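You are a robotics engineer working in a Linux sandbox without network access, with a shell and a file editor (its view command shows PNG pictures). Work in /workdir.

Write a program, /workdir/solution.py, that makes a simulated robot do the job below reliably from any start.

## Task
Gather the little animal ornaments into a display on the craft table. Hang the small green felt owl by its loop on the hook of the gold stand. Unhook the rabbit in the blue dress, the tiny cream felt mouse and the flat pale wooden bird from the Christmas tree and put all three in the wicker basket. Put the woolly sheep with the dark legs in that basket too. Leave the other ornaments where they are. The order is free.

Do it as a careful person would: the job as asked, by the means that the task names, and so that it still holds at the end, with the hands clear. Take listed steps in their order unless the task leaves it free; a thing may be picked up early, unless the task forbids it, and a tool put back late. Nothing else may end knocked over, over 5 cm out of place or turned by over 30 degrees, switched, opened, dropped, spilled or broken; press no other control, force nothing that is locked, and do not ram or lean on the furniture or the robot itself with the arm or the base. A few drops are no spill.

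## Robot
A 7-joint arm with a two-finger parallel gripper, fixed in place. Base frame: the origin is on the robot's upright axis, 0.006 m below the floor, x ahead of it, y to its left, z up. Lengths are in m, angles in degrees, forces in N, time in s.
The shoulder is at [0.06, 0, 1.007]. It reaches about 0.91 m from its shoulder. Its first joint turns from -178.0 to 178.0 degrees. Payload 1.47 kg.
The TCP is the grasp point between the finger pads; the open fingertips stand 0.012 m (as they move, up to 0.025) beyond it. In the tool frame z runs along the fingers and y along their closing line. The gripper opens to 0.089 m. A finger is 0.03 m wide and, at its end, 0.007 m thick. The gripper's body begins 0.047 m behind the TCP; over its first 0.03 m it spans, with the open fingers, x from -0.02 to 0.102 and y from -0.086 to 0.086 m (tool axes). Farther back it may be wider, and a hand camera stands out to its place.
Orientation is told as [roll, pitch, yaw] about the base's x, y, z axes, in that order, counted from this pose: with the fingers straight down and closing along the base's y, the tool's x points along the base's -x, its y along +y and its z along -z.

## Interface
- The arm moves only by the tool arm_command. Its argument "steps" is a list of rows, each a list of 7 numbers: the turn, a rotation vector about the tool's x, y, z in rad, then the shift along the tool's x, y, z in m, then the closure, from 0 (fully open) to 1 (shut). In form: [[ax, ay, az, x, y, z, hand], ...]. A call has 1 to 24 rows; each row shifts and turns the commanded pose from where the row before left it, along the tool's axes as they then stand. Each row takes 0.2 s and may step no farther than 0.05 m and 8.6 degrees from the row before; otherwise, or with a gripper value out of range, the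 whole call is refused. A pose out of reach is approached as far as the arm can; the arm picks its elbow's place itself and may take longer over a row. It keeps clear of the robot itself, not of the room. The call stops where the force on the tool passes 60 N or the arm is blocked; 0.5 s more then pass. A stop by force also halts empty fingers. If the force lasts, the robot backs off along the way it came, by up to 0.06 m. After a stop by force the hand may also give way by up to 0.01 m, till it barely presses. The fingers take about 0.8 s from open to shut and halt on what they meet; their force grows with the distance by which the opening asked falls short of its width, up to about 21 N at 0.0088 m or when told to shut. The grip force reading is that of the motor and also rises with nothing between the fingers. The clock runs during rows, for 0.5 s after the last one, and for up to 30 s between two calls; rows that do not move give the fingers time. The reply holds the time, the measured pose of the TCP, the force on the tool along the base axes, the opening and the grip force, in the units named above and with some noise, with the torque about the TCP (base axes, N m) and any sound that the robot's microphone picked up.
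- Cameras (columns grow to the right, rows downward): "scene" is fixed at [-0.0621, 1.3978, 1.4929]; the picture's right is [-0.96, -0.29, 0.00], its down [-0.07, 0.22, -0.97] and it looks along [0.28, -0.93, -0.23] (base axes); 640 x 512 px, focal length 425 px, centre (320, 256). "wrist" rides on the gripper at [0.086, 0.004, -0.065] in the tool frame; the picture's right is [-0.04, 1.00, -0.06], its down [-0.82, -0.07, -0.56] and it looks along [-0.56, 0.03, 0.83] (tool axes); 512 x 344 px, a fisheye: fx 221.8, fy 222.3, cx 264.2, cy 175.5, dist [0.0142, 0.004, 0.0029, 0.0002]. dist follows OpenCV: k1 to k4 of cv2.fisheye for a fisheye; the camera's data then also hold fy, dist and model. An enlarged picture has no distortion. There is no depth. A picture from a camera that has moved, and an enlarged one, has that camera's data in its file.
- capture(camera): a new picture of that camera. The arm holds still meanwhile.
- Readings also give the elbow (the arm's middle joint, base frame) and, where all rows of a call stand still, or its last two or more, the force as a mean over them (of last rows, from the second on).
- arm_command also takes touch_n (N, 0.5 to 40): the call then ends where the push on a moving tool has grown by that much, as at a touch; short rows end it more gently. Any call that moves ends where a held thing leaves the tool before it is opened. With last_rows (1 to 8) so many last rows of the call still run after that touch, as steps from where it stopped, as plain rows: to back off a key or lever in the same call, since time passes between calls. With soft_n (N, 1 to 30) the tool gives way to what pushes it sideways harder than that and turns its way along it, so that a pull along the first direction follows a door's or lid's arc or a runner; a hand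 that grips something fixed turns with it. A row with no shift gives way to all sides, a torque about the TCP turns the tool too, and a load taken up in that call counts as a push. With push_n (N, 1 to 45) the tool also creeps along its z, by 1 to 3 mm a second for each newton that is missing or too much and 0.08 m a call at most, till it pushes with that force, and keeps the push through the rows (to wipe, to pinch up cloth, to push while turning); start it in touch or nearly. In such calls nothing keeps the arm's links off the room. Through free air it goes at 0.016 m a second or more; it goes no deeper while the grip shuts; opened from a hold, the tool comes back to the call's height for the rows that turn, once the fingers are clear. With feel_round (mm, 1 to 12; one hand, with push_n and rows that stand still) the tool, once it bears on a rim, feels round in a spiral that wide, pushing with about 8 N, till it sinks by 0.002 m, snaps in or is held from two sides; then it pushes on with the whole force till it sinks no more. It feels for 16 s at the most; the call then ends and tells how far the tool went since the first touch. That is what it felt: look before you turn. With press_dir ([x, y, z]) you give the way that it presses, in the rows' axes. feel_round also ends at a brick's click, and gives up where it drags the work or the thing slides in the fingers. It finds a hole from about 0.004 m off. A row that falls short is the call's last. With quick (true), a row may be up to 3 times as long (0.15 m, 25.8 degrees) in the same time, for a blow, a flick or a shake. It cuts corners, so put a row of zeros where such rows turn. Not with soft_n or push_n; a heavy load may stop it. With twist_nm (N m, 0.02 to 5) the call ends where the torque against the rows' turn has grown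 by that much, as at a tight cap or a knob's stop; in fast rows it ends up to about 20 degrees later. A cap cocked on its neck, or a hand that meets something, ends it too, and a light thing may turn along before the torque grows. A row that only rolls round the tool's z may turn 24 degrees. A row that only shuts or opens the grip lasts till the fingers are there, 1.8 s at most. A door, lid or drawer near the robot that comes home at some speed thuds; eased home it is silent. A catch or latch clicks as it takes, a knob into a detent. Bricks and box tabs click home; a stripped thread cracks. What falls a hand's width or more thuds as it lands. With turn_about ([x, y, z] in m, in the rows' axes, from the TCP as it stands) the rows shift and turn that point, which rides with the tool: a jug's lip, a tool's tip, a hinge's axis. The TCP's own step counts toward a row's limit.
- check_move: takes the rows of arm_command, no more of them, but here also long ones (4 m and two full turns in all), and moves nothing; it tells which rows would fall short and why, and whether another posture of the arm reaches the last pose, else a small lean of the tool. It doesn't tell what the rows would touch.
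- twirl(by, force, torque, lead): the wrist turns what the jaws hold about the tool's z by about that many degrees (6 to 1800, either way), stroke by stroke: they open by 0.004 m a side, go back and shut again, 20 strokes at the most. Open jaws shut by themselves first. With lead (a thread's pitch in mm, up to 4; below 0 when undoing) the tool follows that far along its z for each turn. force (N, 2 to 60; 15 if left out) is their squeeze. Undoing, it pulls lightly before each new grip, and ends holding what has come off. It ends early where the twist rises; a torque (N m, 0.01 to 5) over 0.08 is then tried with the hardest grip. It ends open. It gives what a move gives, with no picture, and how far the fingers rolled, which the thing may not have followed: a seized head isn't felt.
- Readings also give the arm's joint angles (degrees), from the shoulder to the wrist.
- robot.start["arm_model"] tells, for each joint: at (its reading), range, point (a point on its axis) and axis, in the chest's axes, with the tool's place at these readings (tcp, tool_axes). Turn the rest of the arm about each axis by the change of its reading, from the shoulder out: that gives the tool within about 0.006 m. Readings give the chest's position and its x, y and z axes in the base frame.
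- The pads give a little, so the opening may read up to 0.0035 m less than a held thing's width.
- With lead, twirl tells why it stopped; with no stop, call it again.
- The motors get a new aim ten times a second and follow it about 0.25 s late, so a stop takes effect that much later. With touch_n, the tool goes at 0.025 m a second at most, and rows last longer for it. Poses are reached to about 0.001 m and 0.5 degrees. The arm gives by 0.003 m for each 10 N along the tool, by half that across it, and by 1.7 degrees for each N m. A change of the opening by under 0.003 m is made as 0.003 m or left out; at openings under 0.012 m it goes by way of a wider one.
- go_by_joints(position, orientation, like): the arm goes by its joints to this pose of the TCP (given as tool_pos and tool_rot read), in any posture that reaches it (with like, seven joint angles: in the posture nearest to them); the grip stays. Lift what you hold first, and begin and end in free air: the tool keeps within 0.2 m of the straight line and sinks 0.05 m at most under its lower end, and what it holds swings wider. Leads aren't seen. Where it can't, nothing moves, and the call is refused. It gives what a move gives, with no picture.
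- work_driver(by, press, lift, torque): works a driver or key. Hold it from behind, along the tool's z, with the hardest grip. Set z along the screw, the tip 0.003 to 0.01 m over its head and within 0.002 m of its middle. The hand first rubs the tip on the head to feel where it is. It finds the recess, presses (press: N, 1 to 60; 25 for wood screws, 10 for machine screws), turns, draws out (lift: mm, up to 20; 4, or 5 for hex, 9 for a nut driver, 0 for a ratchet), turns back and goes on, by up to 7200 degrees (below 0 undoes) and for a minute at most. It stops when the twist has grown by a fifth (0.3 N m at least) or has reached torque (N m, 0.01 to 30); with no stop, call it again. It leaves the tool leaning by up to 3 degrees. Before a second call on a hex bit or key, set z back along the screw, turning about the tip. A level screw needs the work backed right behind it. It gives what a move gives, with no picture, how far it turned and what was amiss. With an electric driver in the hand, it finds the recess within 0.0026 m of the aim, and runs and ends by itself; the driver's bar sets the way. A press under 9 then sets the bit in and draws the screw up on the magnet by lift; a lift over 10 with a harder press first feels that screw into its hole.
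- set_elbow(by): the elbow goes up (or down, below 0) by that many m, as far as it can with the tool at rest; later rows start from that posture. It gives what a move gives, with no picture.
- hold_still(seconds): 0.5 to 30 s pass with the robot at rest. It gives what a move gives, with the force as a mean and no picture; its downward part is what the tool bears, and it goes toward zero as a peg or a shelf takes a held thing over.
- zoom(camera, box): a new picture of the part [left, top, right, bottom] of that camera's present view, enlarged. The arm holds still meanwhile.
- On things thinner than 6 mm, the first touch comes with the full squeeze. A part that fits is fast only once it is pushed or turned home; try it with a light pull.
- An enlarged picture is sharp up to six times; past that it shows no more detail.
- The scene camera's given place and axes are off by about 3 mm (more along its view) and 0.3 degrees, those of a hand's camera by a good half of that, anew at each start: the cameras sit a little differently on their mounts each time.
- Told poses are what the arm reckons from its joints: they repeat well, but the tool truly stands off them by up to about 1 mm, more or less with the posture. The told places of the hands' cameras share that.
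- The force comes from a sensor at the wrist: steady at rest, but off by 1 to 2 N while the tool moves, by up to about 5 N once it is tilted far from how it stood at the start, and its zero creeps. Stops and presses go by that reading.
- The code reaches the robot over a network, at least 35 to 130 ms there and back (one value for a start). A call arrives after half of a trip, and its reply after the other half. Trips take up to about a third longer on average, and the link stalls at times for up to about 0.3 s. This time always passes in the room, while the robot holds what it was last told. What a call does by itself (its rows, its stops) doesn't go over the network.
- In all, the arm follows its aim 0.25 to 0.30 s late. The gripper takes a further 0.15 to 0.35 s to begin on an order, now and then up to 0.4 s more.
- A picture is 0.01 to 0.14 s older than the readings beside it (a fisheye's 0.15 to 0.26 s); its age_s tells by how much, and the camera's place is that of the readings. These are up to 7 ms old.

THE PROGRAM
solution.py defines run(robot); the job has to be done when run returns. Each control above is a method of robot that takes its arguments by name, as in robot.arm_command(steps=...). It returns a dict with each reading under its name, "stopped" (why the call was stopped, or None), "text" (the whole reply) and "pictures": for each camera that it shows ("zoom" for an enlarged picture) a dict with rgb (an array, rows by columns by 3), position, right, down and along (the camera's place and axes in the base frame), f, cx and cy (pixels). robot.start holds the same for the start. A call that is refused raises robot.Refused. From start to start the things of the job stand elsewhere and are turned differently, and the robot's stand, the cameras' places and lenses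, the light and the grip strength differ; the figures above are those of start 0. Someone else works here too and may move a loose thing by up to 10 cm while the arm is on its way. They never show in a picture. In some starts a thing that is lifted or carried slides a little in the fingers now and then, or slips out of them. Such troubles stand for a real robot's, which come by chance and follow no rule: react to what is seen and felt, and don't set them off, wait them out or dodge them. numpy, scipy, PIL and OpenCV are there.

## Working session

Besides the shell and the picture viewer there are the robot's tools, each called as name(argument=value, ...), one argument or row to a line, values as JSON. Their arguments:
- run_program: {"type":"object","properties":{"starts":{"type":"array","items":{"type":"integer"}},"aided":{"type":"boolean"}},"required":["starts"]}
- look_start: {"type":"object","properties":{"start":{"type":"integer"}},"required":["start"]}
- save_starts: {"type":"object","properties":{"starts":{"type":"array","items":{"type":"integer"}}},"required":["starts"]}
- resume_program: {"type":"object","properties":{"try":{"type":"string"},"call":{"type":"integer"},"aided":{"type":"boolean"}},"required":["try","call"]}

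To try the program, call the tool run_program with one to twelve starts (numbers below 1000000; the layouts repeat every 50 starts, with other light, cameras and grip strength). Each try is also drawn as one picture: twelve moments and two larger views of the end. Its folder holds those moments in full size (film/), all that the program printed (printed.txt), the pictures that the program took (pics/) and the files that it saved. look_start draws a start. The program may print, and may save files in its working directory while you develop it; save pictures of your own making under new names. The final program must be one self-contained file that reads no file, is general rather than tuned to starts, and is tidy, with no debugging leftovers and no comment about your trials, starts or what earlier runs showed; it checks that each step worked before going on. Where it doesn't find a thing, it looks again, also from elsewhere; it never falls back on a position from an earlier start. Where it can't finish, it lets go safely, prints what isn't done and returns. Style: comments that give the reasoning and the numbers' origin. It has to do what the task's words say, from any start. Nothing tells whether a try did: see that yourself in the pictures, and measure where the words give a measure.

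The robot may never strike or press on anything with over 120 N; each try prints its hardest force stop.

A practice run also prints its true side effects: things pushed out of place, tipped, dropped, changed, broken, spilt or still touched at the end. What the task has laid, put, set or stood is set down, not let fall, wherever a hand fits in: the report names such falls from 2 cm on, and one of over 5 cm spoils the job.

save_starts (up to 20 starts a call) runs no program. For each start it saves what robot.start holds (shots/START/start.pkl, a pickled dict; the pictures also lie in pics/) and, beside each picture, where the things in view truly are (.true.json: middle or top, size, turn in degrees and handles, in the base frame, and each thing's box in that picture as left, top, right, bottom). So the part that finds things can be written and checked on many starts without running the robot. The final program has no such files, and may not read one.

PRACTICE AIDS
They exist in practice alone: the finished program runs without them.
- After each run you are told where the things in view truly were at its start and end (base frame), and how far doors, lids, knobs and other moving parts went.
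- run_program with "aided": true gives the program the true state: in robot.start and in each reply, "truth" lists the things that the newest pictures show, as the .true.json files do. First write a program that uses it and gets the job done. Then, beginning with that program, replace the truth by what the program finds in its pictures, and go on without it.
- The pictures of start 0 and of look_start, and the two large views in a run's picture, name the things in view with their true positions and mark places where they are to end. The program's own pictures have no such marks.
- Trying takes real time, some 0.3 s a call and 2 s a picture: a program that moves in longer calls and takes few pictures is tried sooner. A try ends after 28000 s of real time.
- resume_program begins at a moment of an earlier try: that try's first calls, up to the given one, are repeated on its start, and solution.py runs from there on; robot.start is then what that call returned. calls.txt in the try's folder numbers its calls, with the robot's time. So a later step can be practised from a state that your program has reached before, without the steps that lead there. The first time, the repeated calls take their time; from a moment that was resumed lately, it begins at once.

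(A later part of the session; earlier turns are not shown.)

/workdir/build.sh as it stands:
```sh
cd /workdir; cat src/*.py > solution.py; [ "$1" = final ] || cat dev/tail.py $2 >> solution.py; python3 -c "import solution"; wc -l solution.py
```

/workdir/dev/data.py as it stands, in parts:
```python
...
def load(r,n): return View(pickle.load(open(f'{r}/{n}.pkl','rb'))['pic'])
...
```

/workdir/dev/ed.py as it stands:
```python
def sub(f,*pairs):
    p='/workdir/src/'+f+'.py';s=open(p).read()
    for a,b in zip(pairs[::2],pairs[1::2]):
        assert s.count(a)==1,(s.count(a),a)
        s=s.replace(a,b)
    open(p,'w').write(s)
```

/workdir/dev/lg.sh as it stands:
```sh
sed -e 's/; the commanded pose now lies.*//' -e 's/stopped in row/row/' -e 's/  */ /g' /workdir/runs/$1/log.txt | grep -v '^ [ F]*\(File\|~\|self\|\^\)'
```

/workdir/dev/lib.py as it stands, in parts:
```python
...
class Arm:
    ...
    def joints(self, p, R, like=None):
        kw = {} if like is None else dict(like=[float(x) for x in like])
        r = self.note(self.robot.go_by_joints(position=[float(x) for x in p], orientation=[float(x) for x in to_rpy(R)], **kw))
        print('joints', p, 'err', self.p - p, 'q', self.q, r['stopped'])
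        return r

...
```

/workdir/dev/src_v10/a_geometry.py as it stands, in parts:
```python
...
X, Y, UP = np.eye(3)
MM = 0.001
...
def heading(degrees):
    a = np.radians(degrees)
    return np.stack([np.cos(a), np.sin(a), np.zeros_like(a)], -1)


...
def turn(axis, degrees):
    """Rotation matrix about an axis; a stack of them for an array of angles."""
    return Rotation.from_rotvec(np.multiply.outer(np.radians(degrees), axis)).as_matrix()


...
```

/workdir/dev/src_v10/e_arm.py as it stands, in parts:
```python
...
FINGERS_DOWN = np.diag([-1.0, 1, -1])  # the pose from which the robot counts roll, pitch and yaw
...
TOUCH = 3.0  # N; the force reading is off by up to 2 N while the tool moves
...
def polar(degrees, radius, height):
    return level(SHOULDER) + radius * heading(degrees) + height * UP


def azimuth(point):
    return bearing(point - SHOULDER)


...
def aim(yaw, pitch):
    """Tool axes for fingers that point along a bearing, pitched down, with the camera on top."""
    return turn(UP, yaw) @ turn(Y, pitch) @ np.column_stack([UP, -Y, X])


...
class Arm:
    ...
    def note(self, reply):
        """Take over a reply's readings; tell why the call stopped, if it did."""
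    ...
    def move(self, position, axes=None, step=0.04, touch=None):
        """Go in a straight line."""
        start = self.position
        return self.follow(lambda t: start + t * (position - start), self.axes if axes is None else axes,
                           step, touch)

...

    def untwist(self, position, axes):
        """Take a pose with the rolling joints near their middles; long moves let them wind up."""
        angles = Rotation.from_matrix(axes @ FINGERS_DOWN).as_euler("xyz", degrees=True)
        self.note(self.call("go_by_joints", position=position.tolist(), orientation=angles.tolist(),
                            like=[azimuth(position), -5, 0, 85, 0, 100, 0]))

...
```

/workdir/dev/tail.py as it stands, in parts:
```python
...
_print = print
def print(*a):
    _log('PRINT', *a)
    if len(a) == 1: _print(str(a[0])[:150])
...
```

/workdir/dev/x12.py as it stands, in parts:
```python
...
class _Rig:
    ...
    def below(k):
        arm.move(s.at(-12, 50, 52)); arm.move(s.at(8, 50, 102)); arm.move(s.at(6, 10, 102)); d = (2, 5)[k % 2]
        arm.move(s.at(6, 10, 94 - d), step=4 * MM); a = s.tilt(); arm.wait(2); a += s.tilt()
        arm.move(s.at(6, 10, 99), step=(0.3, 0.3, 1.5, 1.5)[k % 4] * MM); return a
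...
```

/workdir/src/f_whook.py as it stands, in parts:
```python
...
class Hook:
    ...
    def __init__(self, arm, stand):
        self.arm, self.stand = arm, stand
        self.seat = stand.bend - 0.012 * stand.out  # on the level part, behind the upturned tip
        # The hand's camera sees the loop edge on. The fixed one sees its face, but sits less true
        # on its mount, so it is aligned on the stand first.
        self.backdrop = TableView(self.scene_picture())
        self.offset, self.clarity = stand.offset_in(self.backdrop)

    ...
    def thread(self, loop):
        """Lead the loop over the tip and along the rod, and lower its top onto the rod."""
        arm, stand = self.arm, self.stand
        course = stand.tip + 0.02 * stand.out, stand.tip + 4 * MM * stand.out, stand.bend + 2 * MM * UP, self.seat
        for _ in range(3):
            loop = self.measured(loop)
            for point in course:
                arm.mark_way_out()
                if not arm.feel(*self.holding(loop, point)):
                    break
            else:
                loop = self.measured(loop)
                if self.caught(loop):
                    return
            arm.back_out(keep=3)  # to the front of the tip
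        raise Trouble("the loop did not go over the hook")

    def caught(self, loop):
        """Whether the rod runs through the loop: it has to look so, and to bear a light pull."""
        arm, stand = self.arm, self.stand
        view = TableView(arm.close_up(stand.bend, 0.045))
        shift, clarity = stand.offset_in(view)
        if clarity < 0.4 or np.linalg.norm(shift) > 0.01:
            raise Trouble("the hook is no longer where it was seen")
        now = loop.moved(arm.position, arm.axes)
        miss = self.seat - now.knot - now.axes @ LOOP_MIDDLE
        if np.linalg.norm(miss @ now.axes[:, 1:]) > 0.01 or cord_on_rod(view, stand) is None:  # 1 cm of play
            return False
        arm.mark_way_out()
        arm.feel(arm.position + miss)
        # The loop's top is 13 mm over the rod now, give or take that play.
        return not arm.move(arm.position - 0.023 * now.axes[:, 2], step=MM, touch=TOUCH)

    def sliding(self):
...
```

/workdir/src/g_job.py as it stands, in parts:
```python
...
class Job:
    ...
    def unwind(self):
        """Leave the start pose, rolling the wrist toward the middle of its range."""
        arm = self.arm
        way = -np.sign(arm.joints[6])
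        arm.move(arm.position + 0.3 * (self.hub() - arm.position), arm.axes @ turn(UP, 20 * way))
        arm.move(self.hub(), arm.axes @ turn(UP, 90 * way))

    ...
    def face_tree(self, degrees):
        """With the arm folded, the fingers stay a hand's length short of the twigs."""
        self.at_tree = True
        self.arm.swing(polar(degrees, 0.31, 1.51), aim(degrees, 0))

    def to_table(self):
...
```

View /workdir/pics/m.png

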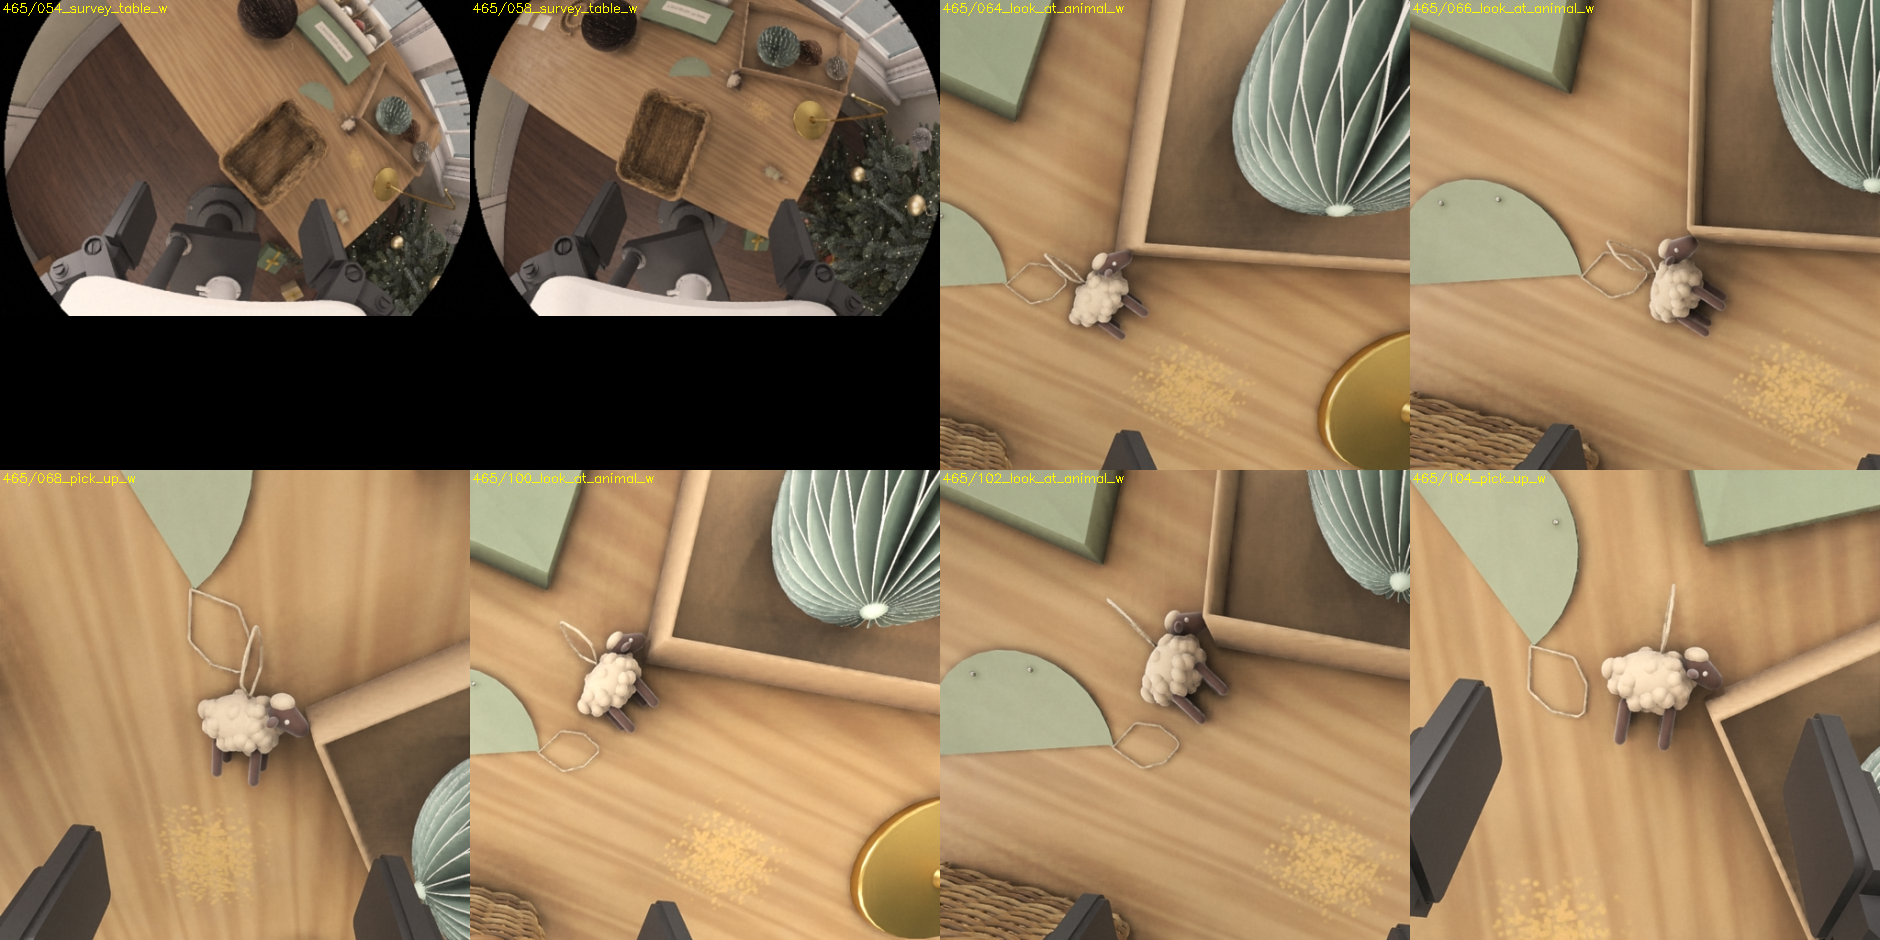

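```bash
cd /workdir; python3 - <<'E'
import glob,re,numpy as np
n=0;rows=[]
for f in sorted(glob.glob('runs/04[1569]_*/log.txt')+glob.glob('runs/086_*/log.txt')+glob.glob('runs/03[78]_*/log.txt')):
    L=[]
    for l in open(f):
        m=re.match(r'(\d+) (\w+):\d+ t\d+ \[(.*?)\] \[(.*?)\] (.*)',l)
        if m: L.append((int(m[1]),m[2],np.array(m[4].split(),int),m[5]))
    if not any(x[1]=='unhook' for x in L): continue
    n+=1
    j5=[int(np.abs(x[2][4])) for x in L if x[1] in('unhook','draw')]
    back=[(x[0],x[2].tolist(),'short' in x[3]) for i,x in enumerate(L) if x[1]=='to_table' and L[i-1][1]=='pass_gate' and (abs(x[2][4])>60 or 'short' in x[3])]
    if max(j5)>80 or back: print(f[5:17],max(j5),back)
print(n)
E
sh dev/lg.sh 086_start465 | sed -n '/^247 /,/^281 /p' | grep -v FIT | cut -c1-110; python3 -c "
import pickle;r=pickle.load(open('/workdir/shots/0/start.pkl','rb'));print(r['arm_model'])"
```

```text
037_start253 103 []
037_start255 103 []
037_start257 82 []
037_start258 99 []
037_start261 83 []
037_start262 100 []
037_start267 101 []
037_start268 87 []
037_start273 103 []
037_start277 86 []
038_start302 81 []
038_start303 104 []
038_start308 99 []
038_start312 82 []
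038_start324 84 []
041_start355 102 []
041_start358 100 []
041_start360 96 []
041_start366 82 []
041_start371 95 []
041_start372 84 []
041_start373 102 []
041_start377 82 []
045_start152 82 []
045_start176 102 []
045_start360 94 []
045_start373 102 []
045_start403 102 []
045_start414 104 []
045_start418 87 []
045_start420 92 []
045_start428 86 []
045_start429 87 []
046_start401 98 []
046_start405 102 []
046_start416 103 []
086_start453 101 []
086_start454 100 []
086_start455 102 []
086_start460 96 []
086_start462 99 []
086_start465 116 [(280, [-107, -14, 117, 27, -152, -96, 169], True)]
086_start468 89 []
086_start470 90 []
086_start471 92 []
086_start473 102 []
086_start474 83 []
62
247 untwist:828 t440 [0.292 0.35 1.22 ] [ 65 -4 -8 79 0 105 0] [-0.1 -0.1 0.2] 0.0888 0.0
248 pass_gate:1192 t443 [0.366 0.189 1.5 ] [ 52 -46 -8 109 -25 39 16] [ 1.5 -0.3 0.5] 0.0888 0.1
249 face_tree:1197 t445 [ 0.343 -0.126 1.509] [ 9 -58 -10 117 -50 37 34] [ 1.4 -0.4 0.7] 0.0888 0.0
250 look_at_hanging:1497 t454 [ 0.44 -0.143 1.351] [-17 -49 -8 137 -78 5 71] [ 1.4 -0.4 0.9] 0.0888 0.0
251 look_at_hanging:1497 t457 [ 0.477 -0.146 1.292] [ -14 -43 -8 136 -113 9 108] [ 1.4 -0.1 0.9] 0.0888 0.0
253 look_at_hanging:1497 t461 [ 0.454 -0.202 1.351] [ -18 -36 -20 121 -114 -15 102] [ 1.6 -0.4 0.9] 0.0888 0.0
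255 look_at_hanging:1497 t465 [ 0.427 -0.257 1.292] [ 14 -48 -52 125 -123 -14 87] [ 1.3 -0.2 1.1] 0.0888 0.0
257 unhook:1531 t468 [ 0.477 -0.188 1.364] [ -31 -32 -8 118 -109 -15 105] [ 1.3 -0.3 0.9] 0.0547 0.1
258 unhook:1533 t469 [ 0.477 -0.188 1.364] [ -31 -32 -8 118 -109 -15 105] [ 1.4 -0.4 0.9] 0.0547 0.2
259 unhook:1535 t474 [ 0.562 -0.225 1.364] [ -1 -18 -28 105 -116 -5 108] [ 1.1 -0.5 1. ] 0.0547 0.2
260 take:808 t476 [ 0.562 -0.224 1.364] [ -1 -18 -28 105 -116 -5 107] [1.5 0.6 1.4] 0.0048 26.3
261 take:809 t477 [ 0.562 -0.224 1.364] [ -1 -18 -28 105 -116 -5 107] [1.7 0.9 1.7] 0.0048 26.5
262 unhook:1539 t479 [ 0.561 -0.223 1.376] [ -15 -17 -18 104 -107 -9 102] [ 1.3 -0.3 0.9] 0.0048 26.3
263 draw:1558 t480 [ 0.555 -0.224 1.377] [ -15 -17 -18 104 -107 -10 102] [1.2 0. 0.9] 0.0048 26.1
264 draw:1558 t481 [ 0.549 -0.223 1.376] [ -16 -18 -18 106 -107 -10 102] [ 1.3 -0.4 0.8] 0.0048 26.2
265 draw:1558 t482 [ 0.543 -0.223 1.377] [ -18 -19 -16 106 -106 -11 101] [ 1.3 -0.4 1. ] 0.0048 25.8
266 draw:1558 t483 [ 0.537 -0.222 1.376] [ -19 -20 -16 107 -106 -11 101] [ 1.4 -0.3 0.9] 0.0048 26.0
267 draw:1558 t484 [ 0.532 -0.222 1.377] [ -21 -21 -15 108 -106 -12 101] [ 1.4 -0.3 0.9] 0.0048 26.0
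268 draw:1558 t485 [ 0.525 -0.223 1.376] [ -21 -22 -16 109 -106 -12 100] [ 1.3 -0.3 0.7] 0.0048 26.2
269 draw:1558 t486 [ 0.519 -0.222 1.377] [ -23 -22 -14 109 -106 -13 101] [ 1.3 -0.4 0.9] 0.0048 26.3
270 draw:1558 t487 [ 0.513 -0.222 1.376] [ -24 -23 -14 110 -106 -14 101] [ 1.2 -0.4 0.9] 0.0048 26.2
271 draw:1558 t488 [ 0.506 -0.221 1.376] [ -26 -24 -13 111 -106 -15 101] [ 1.3 -0.3 1. ] 0.0048 26.4
272 draw:1558 t489 [ 0.501 -0.221 1.376] [ -27 -25 -13 111 -106 -16 102] [ 1.2 -0.2 0.9] 0.0048 26.1
273 draw:1558 t490 [ 0.495 -0.222 1.377] [ -28 -26 -12 112 -107 -17 102] [ 1.2 -0.3 0.8] 0.0048 25.7
274 draw:1558 t491 [ 0.49 -0.221 1.377] [ -29 -26 -12 112 -107 -17 103] [ 1.4 -0.4 0.9] 0.0048 26.4
275 draw:1558 t492 [ 0.483 -0.221 1.375] [ -30 -27 -12 113 -107 -18 102] [ 1.4 -0.3 1. ] 0.0048 26.0
276 draw:1558 t494 [ 0.477 -0.221 1.377] [ -31 -28 -12 113 -108 -19 103] [ 1.4 -0.4 0.8] 0.0048 25.9
277 draw:1558 t495 [ 0.472 -0.219 1.376] [ -32 -29 -12 114 -108 -20 104] [ 1.6 -0.3 1. ] 0.0048 26.3
278 face_tree:1197 t496 [ 0.333 -0.147 1.509] [ -71 -34 2 80 -127 -57 146] [ 1.6 -0.5 0.6] 0.0048 25.7
279 pass_gate:1192 t499 [0.367 0.189 1.499] [ -52 -24 23 61 -113 -75 149] [ 1.7 -0.6 1. ] 0.0048 26.1
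280 to_table:1208 t502 [0.347 0.253 1.387] [-107 -14 117 27 -152 -96 169] [ 1.1 -0.5 0.8] 0.0048 26.4 out of r
PRINT The bird: go_by_joints was refused: it found no way there; nothing moved.
282 to_table:1208 t503 [0.346 0.255 1.383] [-102 -12 117 31 -156 -94 169] [ 1.1 -0.5 0.7] 0.0048 26.0 out of r
PRINT On the way back: go_by_joints was refused: it found no way there; nothing moved.
284 to_table:1208 t504 [0.345 0.255 1.382] [-103 -13 117 30 -155 -95 169] [ 1. -0.4 0.9] 0.0048 26.5 out of re
PRINT On the way back: go_by_joints was refused: it found no way there; nothing moved.
286 to_table:1208 t505 [0.345 0.257 1.379] [-104 -13 117 30 -154 -96 169] [ 1. -0.1 0.6] 0.0048 26.2 out of re
PRINT On the way back: go_by_joints was refused: it found no way there; nothing moved.
PRINT Stopped: the arm could not get back over the table.
PRINT Not done: the sheep, the bird, the rabbit, the owl.
{'at': [51.6, -34.87, -21.25, 99.93, -12.98, 112.6, -151.14], 'range': [[-175.0, 175.0], [-116.0, 118.0], [-175.0, 175.0], [-3.0, 181.0], [-175.0, 175.0], [-95.0, 178.0], [-175.0, 175.0]], 'point': [[0.06, 0.0, 0.0], [0.06, 0.0, 0.0], [-0.0441, -0.1313, 0.2404], [-0.0042, -0.1116, 0.2684], [0.2559, 0.0118, 0.4694], [0.2559, 0.0118, 0.4694], [0.3224, 0.0484, 0.3724]], 'axis': [[0.0, 0.0, 1.0], [-0.7837, 0.6212, 0.0], [-0.3552, -0.4481, 0.8204], [-0.5457, 0.812, 0.2072], [0.8089, 0.4457, 0.3835], [-0.4825, 0.8759, -0.0002], [-0.0006, -0.0006, -1.0]], 'slides': [False, False, False, False, False, False, False], 'tcp': [0.3223, 0.0483, 0.2226], 'tool_axes': [[-1.0, 0.0002, 0.0006], [0.0002, 1.0, -0.0006], [-0.0006, -0.0006, -1.0]]}
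```

```bash
cd /workdir; cat > dev/x14.py <<'E'

def _run(robot):
    job = Job(robot); arm = job.arm; arm.closure = 1.0; job.table_end = azimuth(np.array([0.291, 0.35, 0])) - 25
    hub = job.hub(); az = azimuth(hub)
    def go(tag, p, R, **k):
        a = Rotation.from_matrix(R @ FINGERS_DOWN).as_euler("xyz", degrees=True)
        try:
            r = robot.go_by_joints(position=p.tolist(), orientation=a.tolist(), **k); arm.note(r); _print(tag, 'ok', arm.joints, r['t'])
            return True
        except robot.Refused as e: _print(tag, e)
    like = [az, -5, 0, 85, 0, 100, 0]
    _print(arm.joints, robot.start['t'])
    if go('like', hub, aim(az, 90), like=like): return
    gate = polar(job.table_end, 0.36, 1.5), aim(job.table_end, 10)
    for tag, p, R, k in (('here', arm.position, arm.axes, dict(like=like)), ('high', hub + 0.1 * UP, aim(az, 60), dict(like=like)), ('gate', *gate, dict(like=[job.table_end, -46, 0, 109, 0, 37, 0])), ('nolike', hub, aim(az, 90), {})):
        if go(tag, p, R, **k) and go('then', hub, aim(az, 90), like=like): return
E
sh build.sh dev dev/x14.py
```

```text
1720 solution.py
```

resume_program(
  try="086_start465",
  call=280,
)

```text
start 465: the program ran to its end; ended at 503 s after 7 calls; force stops 0; side effects: bird wood is still touched; picture: runs/087_start465/film.png
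truly, at the start (base frame, m): felt owl ornament middle [0.431, 0.313, 0.765], turned 46.0 degrees; display stand hook top [0.553, 0.463, 1.054], turned -117.0 degrees; wooden bird ornament middle [0.568, -0.226, 1.382], turned -45.0 degrees; wicker basket middle [0.152, 0.501, 0.799], turned 50.0 degrees; felt rabbit ornament middle [0.626, -0.288, 1.581], turned -45.0 degrees; felt mouse ornament middle [0.603, -0.209, 1.509], turned -45.0 degrees; felt sheep ornament middle [0.366, 0.208, 0.764], turned 47.0 degrees; large lace bow middle [0.477, -0.328, 1.118], turned -45.0 degrees; teal paper honeycomb ball middle [0.732, -0.006, 1.294], turned -45.0 degrees; large ribbon bow middle [0.5, -0.407, 1.23], turned -45.0 degrees; pink paper honeycomb drop middle [0.537, -0.4, 1.055], turned -45.0 degrees; knitted skate ornament middle [0.564, -0.456, 1.317], turned -45.0 degrees; mint bauble middle [0.689, -0.169, 1.576], turned -45.0 degrees; bauble middle [0.744, 0.156, 1.035], turned -45.0 degrees; large bead garland middle [0.692, -0.42, 1.214]
truly, at the end (base frame, m): felt owl ornament middle [0.431, 0.313, 0.765], turned 46.0 degrees; display stand hook top [0.553, 0.463, 1.054], turned -117.0 degrees; wooden bird ornament middle [0.358, 0.264, 1.397], turned 44.0 degrees; wicker basket middle [0.152, 0.501, 0.799], turned 50.0 degrees; felt rabbit ornament middle [0.626, -0.288, 1.581], turned -45.0 degrees; felt mouse ornament middle [0.114, 0.506, 0.772], turned -141.0 degrees; felt sheep ornament middle [0.399, 0.693, 0.764], turned -145.0 degrees
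truly, parts that move: green fold-out ornament cover turns from 0 (shut) to 355 (open) degrees: -0 at the start, -0 to -0 on the way, -0 at the end; right table drawer slides from 0 (shut) to 320 (open) mm: 0 at the start, 0 to 0 on the way, 0 at the end
[-107.   -13.7  117.3   27.4 -152.5  -95.9  168.7] 501.9
like it found no way there; nothing moved
here it found no way there; nothing moved
high it found no way there; nothing moved
gate it found no way there; nothing moved
nolike it found no way there; nothing moved
```

resume_program(
  try="086_start465",
  call=279,
)

```text
start 465: the program ran to its end; ended at 500 s after 7 calls; force stops 0; side effects: bird wood is still touched; picture: runs/088_start465/film.png
truly, at the start (base frame, m): felt owl ornament middle [0.431, 0.313, 0.765], turned 46.0 degrees; display stand hook top [0.553, 0.463, 1.054], turned -117.0 degrees; wooden bird ornament middle [0.568, -0.226, 1.382], turned -45.0 degrees; wicker basket middle [0.152, 0.501, 0.799], turned 50.0 degrees; felt rabbit ornament middle [0.626, -0.288, 1.581], turned -45.0 degrees; felt mouse ornament middle [0.603, -0.209, 1.509], turned -45.0 degrees; felt sheep ornament middle [0.366, 0.208, 0.764], turned 47.0 degrees; large lace bow middle [0.477, -0.328, 1.118], turned -45.0 degrees; teal paper honeycomb ball middle [0.732, -0.006, 1.294], turned -45.0 degrees; large ribbon bow middle [0.5, -0.407, 1.23], turned -45.0 degrees; pink paper honeycomb drop middle [0.537, -0.4, 1.055], turned -45.0 degrees; knitted skate ornament middle [0.564, -0.456, 1.317], turned -45.0 degrees; mint bauble middle [0.689, -0.169, 1.576], turned -45.0 degrees; bauble middle [0.744, 0.156, 1.035], turned -45.0 degrees; large bead garland middle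 [0.692, -0.42, 1.214]
truly, at the end (base frame, m): felt owl ornament middle [0.431, 0.313, 0.765], turned 46.0 degrees; display stand hook top [0.553, 0.463, 1.054], turned -117.0 degrees; wooden bird ornament middle [0.374, 0.193, 1.518], turned 37.0 degrees; wicker basket middle [0.152, 0.501, 0.799], turned 50.0 degrees; felt rabbit ornament middle [0.626, -0.288, 1.581], turned -45.0 degrees; felt mouse ornament middle [0.114, 0.506, 0.772], turned -141.0 degrees; felt sheep ornament middle [0.399, 0.693, 0.764], turned -145.0 degrees
truly, parts that move: green fold-out ornament cover turns from 0 (shut) to 355 (open) degrees: -0 at the start, -0 to -0 on the way, -0 at the end; right table drawer slides from 0 (shut) to 320 (open) mm: 0 at the start, 0 to 0 on the way, 0 at the end
[ -52.   -23.5   23.3   60.6 -113.3  -74.8  149. ] 499.1
like it found no way there; nothing moved
here it found no way there; nothing moved
high it found no way there; nothing moved
gate it found no way there; nothing moved
nolike it found no way there; nothing moved
```

```bash
cd /workdir; python3 - <<'E'
import glob,re,numpy as np
rows=[]
for f in sorted(glob.glob('runs/04[1569]_*/log.txt')+glob.glob('runs/086_*/log.txt')+glob.glob('runs/03[78]_*/log.txt')):
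    L=[]
    for l in open(f):
        m=re.match(r'(\d+) (\w+):\d+ t\d+ \[(.*?)\] \[(.*?)\] (.*)',l)
        if m: L.append((int(m[1]),m[2],np.array(m[4].split(),int),np.array(m[3].split(),float)))
    for i,x in enumerate(L):
        if x[1]=='untwist': u=x[2]
        if x[1]=='face_tree' and L[i-1][1]!='draw': ft=x[2]
        if x[1]=='face_tree' and L[i-1][1]=='draw':
            rows.append((f[5:17],round(L[i-1][3][2],2),u[[2]],ft[4:6],L[i-1][2][4:6],x[2][4:6]))
for lo,hi in ((1.3,1.43),(1.43,1.55),(1.55,1.8)):
    R=sorted([r for r in rows if lo<r[1]<=hi],key=lambda r:r[4][0]); print(lo,len(R))
    for r in R[:12]+R[12:-3:8]+R[-3:] if lo<1.4 else R[:3]+R[-3:]: print(*r)
E
grep -h "raise_elbow" runs/086*/log.txt | cut -c1-200 | head -4;  grep -h -B1 "raise_elbow" runs/086*/log.txt | cut -c1-100 | head -24
```

```text
239 raise_elbow:823 t407 [0.492 0.058 0.918] [-11 -10  19 139   5  40  -3] [0.6 0.2 0.4] 0.0164 28.0 out of reach, approached as far as the arm can: row 1
240 raise_elbow:823 t439 [0.537 0.049 0.929] [-24  -2  30 129   2  44  -1] [-0.9  0.3  0.3] 0.0157 20.1 out of reach, approached as far as the arm can: row 1
240 raise_elbow:823 t422 [0.567 0.044 0.926] [-23   4  28 123  -2  44   2] [-0.3  0.3 -0.3] 0.0149 27.8 out of reach, approached as far as the arm can: row 1
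248 raise_elbow:823 t448 [0.359 0.564 0.927] [58 27  5 90 -3 53  2] [0.3 0.3 0. ] 0.0152 26.3 out of reach, approached as far as the arm can: row 1
238 approach:1051 t406 [0.492 0.058 0.918] [-11 -10  19 139   5  40  -4] [0.6 0.3 0.3] 0.0164 27.7
239 raise_elbow:823 t407 [0.492 0.058 0.918] [-11 -10  19 139   5  40  -3] [0.6 0.2 0.4] 0.0164 28.0
--
239 approach:1051 t438 [0.538 0.049 0.93 ] [-24  -2  30 128   2  44  -2] [-0.7  0.4  0.4] 0.0157 20.
240 raise_elbow:823 t439 [0.537 0.049 0.929] [-24  -2  30 129   2  44  -1] [-0.9  0.3  0.3] 0.0157 2
--
239 approach:1051 t421 [0.567 0.044 0.926] [-23   4  28 123  -2  43   2] [-0.4  0.4 -0.2] 0.0149 28.
240 raise_elbow:823 t422 [0.567 0.044 0.926] [-23   4  28 123  -2  44   2] [-0.3  0.3 -0.3] 0.0149 2
--
247 approach:1051 t447 [0.358 0.564 0.926] [58 27  5 90 -3 53  2] [0.3 0.2 0. ] 0.0152 25.9
248 raise_elbow:823 t448 [0.359 0.564 0.927] [58 27  5 90 -3 53  2] [0.3 0.3 0. ] 0.0152 26.3 out of
--
247 approach:1051 t450 [0.462 0.421 0.923] [ 23  18  26 106 -11  48   7] [ 0.5 -0.2 -0.1] 0.016 27.8
248 raise_elbow:823 t451 [0.462 0.421 0.923] [ 23  18  26 106 -11  48   7] [ 0.4 -0.1 -0.2] 0.016 28
--
279 approach:1051 t485 [0.4   0.366 0.919] [ 32   2  15 126  -1  42   1] [0.4 0.1 0.5] 0.0171 28.3
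280 raise_elbow:823 t486 [0.4   0.366 0.919] [ 32   2  15 126  -1  42   1] [0.1 0.3 0.2] 0.0171 28.3
--
240 approach:1051 t431 [0.375 0.387 0.911] [ 18   3  33 126  -3  41   2] [-0.5 -0.1  0.4] 0.0167 20.
241 raise_elbow:823 t432 [0.376 0.387 0.911] [ 19   3  33 126  -3  41   2] [-0.7 -0.1  0.1] 0.0167 2
--
238 approach:1051 t400 [0.372 0.417 0.914] [ 16   8  38 122  -7  42   6] [-0.2  0.5 -0.5] 0.0152 27.
239 raise_elbow:823 t401 [0.373 0.417 0.913] [ 16   8  38 122  -7  42   5] [-0.2  0.4 -0.3] 0.0152 2
--Traceback (most recent call last):
  File "<stdin>", line 12, in <module>
NameError: name 'u' is not defined
```

```bash
cd /workdir; cat > dev/t_j.py <<'E'
import glob,re,numpy as np,sys
rows=[]
for f in sorted(sum([glob.glob(f'/workdir/runs/{g}_*/log.txt') for g in sys.argv[1:]],[])):
    L=[];u=np.zeros(7,int)+99
    for l in open(f):
        m=re.match(r'(\d+) (\w+):\d+ t\d+ \[(.*?)\] \[(.*?)\] (.*)',l)
        if m: L.append((int(m[1]),m[2],np.array(m[4].split(),int),np.array(m[3].split(),float)))
    for i,x in enumerate(L):
        if x[1]=='untwist': u=x[2]
        if x[1]=='face_tree' and L[i-1][1]!='draw': ft=x[2]
        if x[1]=='face_tree' and L[i-1][1]=='draw':
            rows.append((f[14:26],round(L[i-1][3][2],2),u[[2]],ft[4:6],L[i-1][2][4:6],x[2][4:6]))
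for lo,hi in ((1.3,1.43),(1.43,1.55),(1.55,1.8)):
    R=sorted([r for r in rows if lo<r[1]<=hi],key=lambda r:r[4][0]); print(lo,len(R))
    for r in R[:12]+R[12:-3:8]+R[-3:] if lo<1.4 else R[:3]+R[-3:]: print(*r)
E
python3 dev/t_j.py '04[1569]' 086 '03[78]'
```

```text
1.3 61
086_start465 1.38 [-8] [-50  37] [-108  -20] [-127  -57]
046_start416 1.38 [2] [-34  31] [-94  32] [-64  48]
037_start262 1.39 [99] [-33  30] [-92  35] [-65  48]
037_start273 1.4 [99] [-67  49] [-92  32] [-71  54]
038_start303 1.38 [99] [-63  46] [-92  30] [-69  52]
045_start176 1.4 [-1] [-66  49] [-92  32] [-70  52]
086_start462 1.39 [8] [-33  30] [-92  34] [-64  47]
037_start255 1.39 [99] [-66  49] [-91  35] [-72  55]
041_start355 1.39 [-7] [-66  49] [-91  34] [-72  54]
041_start373 1.4 [1] [-66  49] [-91  32] [-71  54]
045_start414 1.38 [2] [-62  46] [-91  33] [-68  51]
037_start267 1.39 [99] [-63  47] [-90  30] [-68  51]
041_start360 1.39 [-1] [-35  31] [-90  45] [-64  47]
045_start403 1.39 [3] [-63  47] [-89  26] [-68  51]
037_start277 1.4 [99] [-34  31] [-72  16] [-50  38]
037_start268 1.38 [99] [-38  32] [-69  11] [-52  39]
041_start357 1.39 [13] [-24  28] [-68   9] [-54  40]
041_start361 1.39 [7] [-39  33] [-64  16] [-51  38]
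041_start369 1.39 [6] [-34  31] [-51  14] [-41  33]
038_start319 1.39 [99] [-33  30] [-50  13] [-40  33]
038_start325 1.39 [99] [-37  32] [-47  12] [-38  32]
1.43 62
037_start255 1.51 [99] [-65  48] [-62  32] [-65  48]
037_start273 1.52 [99] [-65  48] [-62  31] [-66  49]
045_start373 1.52 [12] [-65  48] [-60  32] [-66  50]
045_start372 1.51 [13] [-20  27] [-14  17] [-25  28]
041_start372 1.51 [15] [-18  27] [-12  19] [-21  28]
045_start429 1.52 [14] [-17  26] [-11  16] [-18  28]
1.55 61
037_start273 1.63 [99] [-69  53] [-41  35] [-77  60]
086_start473 1.63 [0] [-69  52] [-41  34] [-77  60]
037_start255 1.62 [99] [-69  52] [-40  42] [-76  59]
037_start260 1.62 [99] [-37  31] [ 6 29] [-9 26]
086_start462 1.62 [-3] [-35  30] [10 26] [-16  26]
037_start262 1.62 [99] [-35  31] [12 28] [-14  27]
```

```bash
cd /workdir/dev; python3 - <<'E'
from ed import *
sub('e_arm',
'''    def untwist(self, position, axes):
''','''    def unflip(self):
        """Bend the wrist back if it has passed through straight; a long move would wind it up from there."""
        if self.joints[5] < 0:
            # The forearm turns against the hand, so the joint bends by two thirds more than the hand turns.
            hinge = heading(-90 - self.joints[6])
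            self.move(self.position, self.axes @ turn(hinge, 0.6 * (15 - self.joints[5])))

    def untwist(self, position, axes):
''')
sub('g_job',
'''        self.at_tree = True
''','''        self.at_tree = True
        self.arm.unflip()
''')
sub('f_whook',
'''        self.seat = stand.bend - 0.012 * stand.out  # on the level part, behind the upturned tip
''','''        # The way of the loop's middle, over the upturned tip to the level part. It runs a little under
        # the rod's own, since the owl's ears reach into the loop from below.
        self.course = np.array([stand.tip + 0.02 * stand.out, stand.tip + 4 * MM * stand.out,
                                stand.bend + 2 * MM * UP, stand.bend - 0.012 * stand.out]) - 2.5 * MM * UP
''',
'''        arm, stand = self.arm, self.stand
        course = stand.tip + 0.02 * stand.out, stand.tip + 4 * MM * stand.out, stand.bend + 2 * MM * UP, self.seat
''','''        arm = self.arm
''',
'for point in course:','for point in self.course:',
'miss = self.seat - now','miss = self.course[-1] - now',
'''        # The loop's top is 13 mm over the rod now, give or take that play.
        return not arm.move(arm.position - 0.023 * now.axes[:, 2], step=MM, touch=TOUCH)
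''','''        # The loop's top is 1 cm over the rod now, give or take that play. The stand may tip under the
        # usual touch; at this pace half of it stands out from the noise.
        return not arm.move(arm.position - 0.02 * now.axes[:, 2], step=MM, touch=TOUCH / 2)
''')
E
cat > x14.py <<'E'

def _run(robot):
    job = Job(robot); arm = job.arm; arm.closure = float(arm.gap < 0.03); job.table_end = azimuth(np.array([0.291, 0.35, 0])) - 25
    job.at_tree = True; job.to_table()
E
cd ..; sh build.sh dev dev/x14.py
```

```text
1719 solution.py
```

resume_program(
  try="086_start465",
  call=277,
)

```text
start 465: the program ran to its end; ended at 505 s after 7 calls; force stops 0; side effects: bird wood is still touched; picture: runs/089_start465/film.png
truly, at the start (base frame, m): felt owl ornament middle [0.431, 0.313, 0.765], turned 46.0 degrees; display stand hook top [0.553, 0.463, 1.054], turned -117.0 degrees; wooden bird ornament middle [0.568, -0.226, 1.382], turned -45.0 degrees; wicker basket middle [0.152, 0.501, 0.799], turned 50.0 degrees; felt rabbit ornament middle [0.626, -0.288, 1.581], turned -45.0 degrees; felt mouse ornament middle [0.603, -0.209, 1.509], turned -45.0 degrees; felt sheep ornament middle [0.366, 0.208, 0.764], turned 47.0 degrees; large lace bow middle [0.477, -0.328, 1.118], turned -45.0 degrees; teal paper honeycomb ball middle [0.732, -0.006, 1.294], turned -45.0 degrees; large ribbon bow middle [0.5, -0.407, 1.23], turned -45.0 degrees; pink paper honeycomb drop middle [0.537, -0.4, 1.055], turned -45.0 degrees; knitted skate ornament middle [0.564, -0.456, 1.317], turned -45.0 degrees; mint bauble middle [0.689, -0.169, 1.576], turned -45.0 degrees; bauble middle [0.744, 0.156, 1.035], turned -45.0 degrees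; large bead garland middle [0.692, -0.42, 1.214]
truly, at the end (base frame, m): felt owl ornament middle [0.431, 0.313, 0.765], turned 46.0 degrees; display stand hook top [0.553, 0.463, 1.054], turned -117.0 degrees; wooden bird ornament middle [0.301, 0.365, 1.214], turned 120.0 degrees; wicker basket middle [0.152, 0.501, 0.799], turned 50.0 degrees; felt rabbit ornament middle [0.626, -0.288, 1.581], turned -45.0 degrees; felt mouse ornament middle [0.114, 0.506, 0.772], turned -141.0 degrees; felt sheep ornament middle [0.399, 0.693, 0.764], turned -145.0 degrees
truly, parts that move: green fold-out ornament cover turns from 0 (shut) to 355 (open) degrees: -0 at the start, -0 to -0 on the way, -0 at the end; right table drawer slides from 0 (shut) to 320 (open) mm: 0 at the start, 0 to 0 on the way, 0 at the end
```

```bash
cd /workdir; sh dev/lg.sh 089_start465 | cut -c1-200
```

```text
3 unflip:830 t496 [ 0.471 -0.22 1.376] [-55 -37 13 122 -99 0 108] [ 0.9 -0.3 0.6] 0.0048 26.1
4 face_tree:1208 t499 [ 0.334 -0.146 1.51 ] [ 3 -58 -10 117 -47 36 32] [ 1.3 -0.4 0.7] 0.0048 26.3
5 pass_gate:1202 t501 [0.367 0.188 1.502] [ 48 -46 -7 109 -21 38 14] [ 1.5 -0.3 1.2] 0.0048 26.5
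6 to_table:1219 t504 [0.29 0.351 1.22 ] [ 60 -4 -2 78 0 105 0] [ 0. -0.1 0. ] 0.0048 26.0
7 untwist:835 t505 [0.291 0.35 1.22 ] [ 59 -4 -3 79 0 105 0] [ 0. -0.3 0. ] 0.0048 25.4
```

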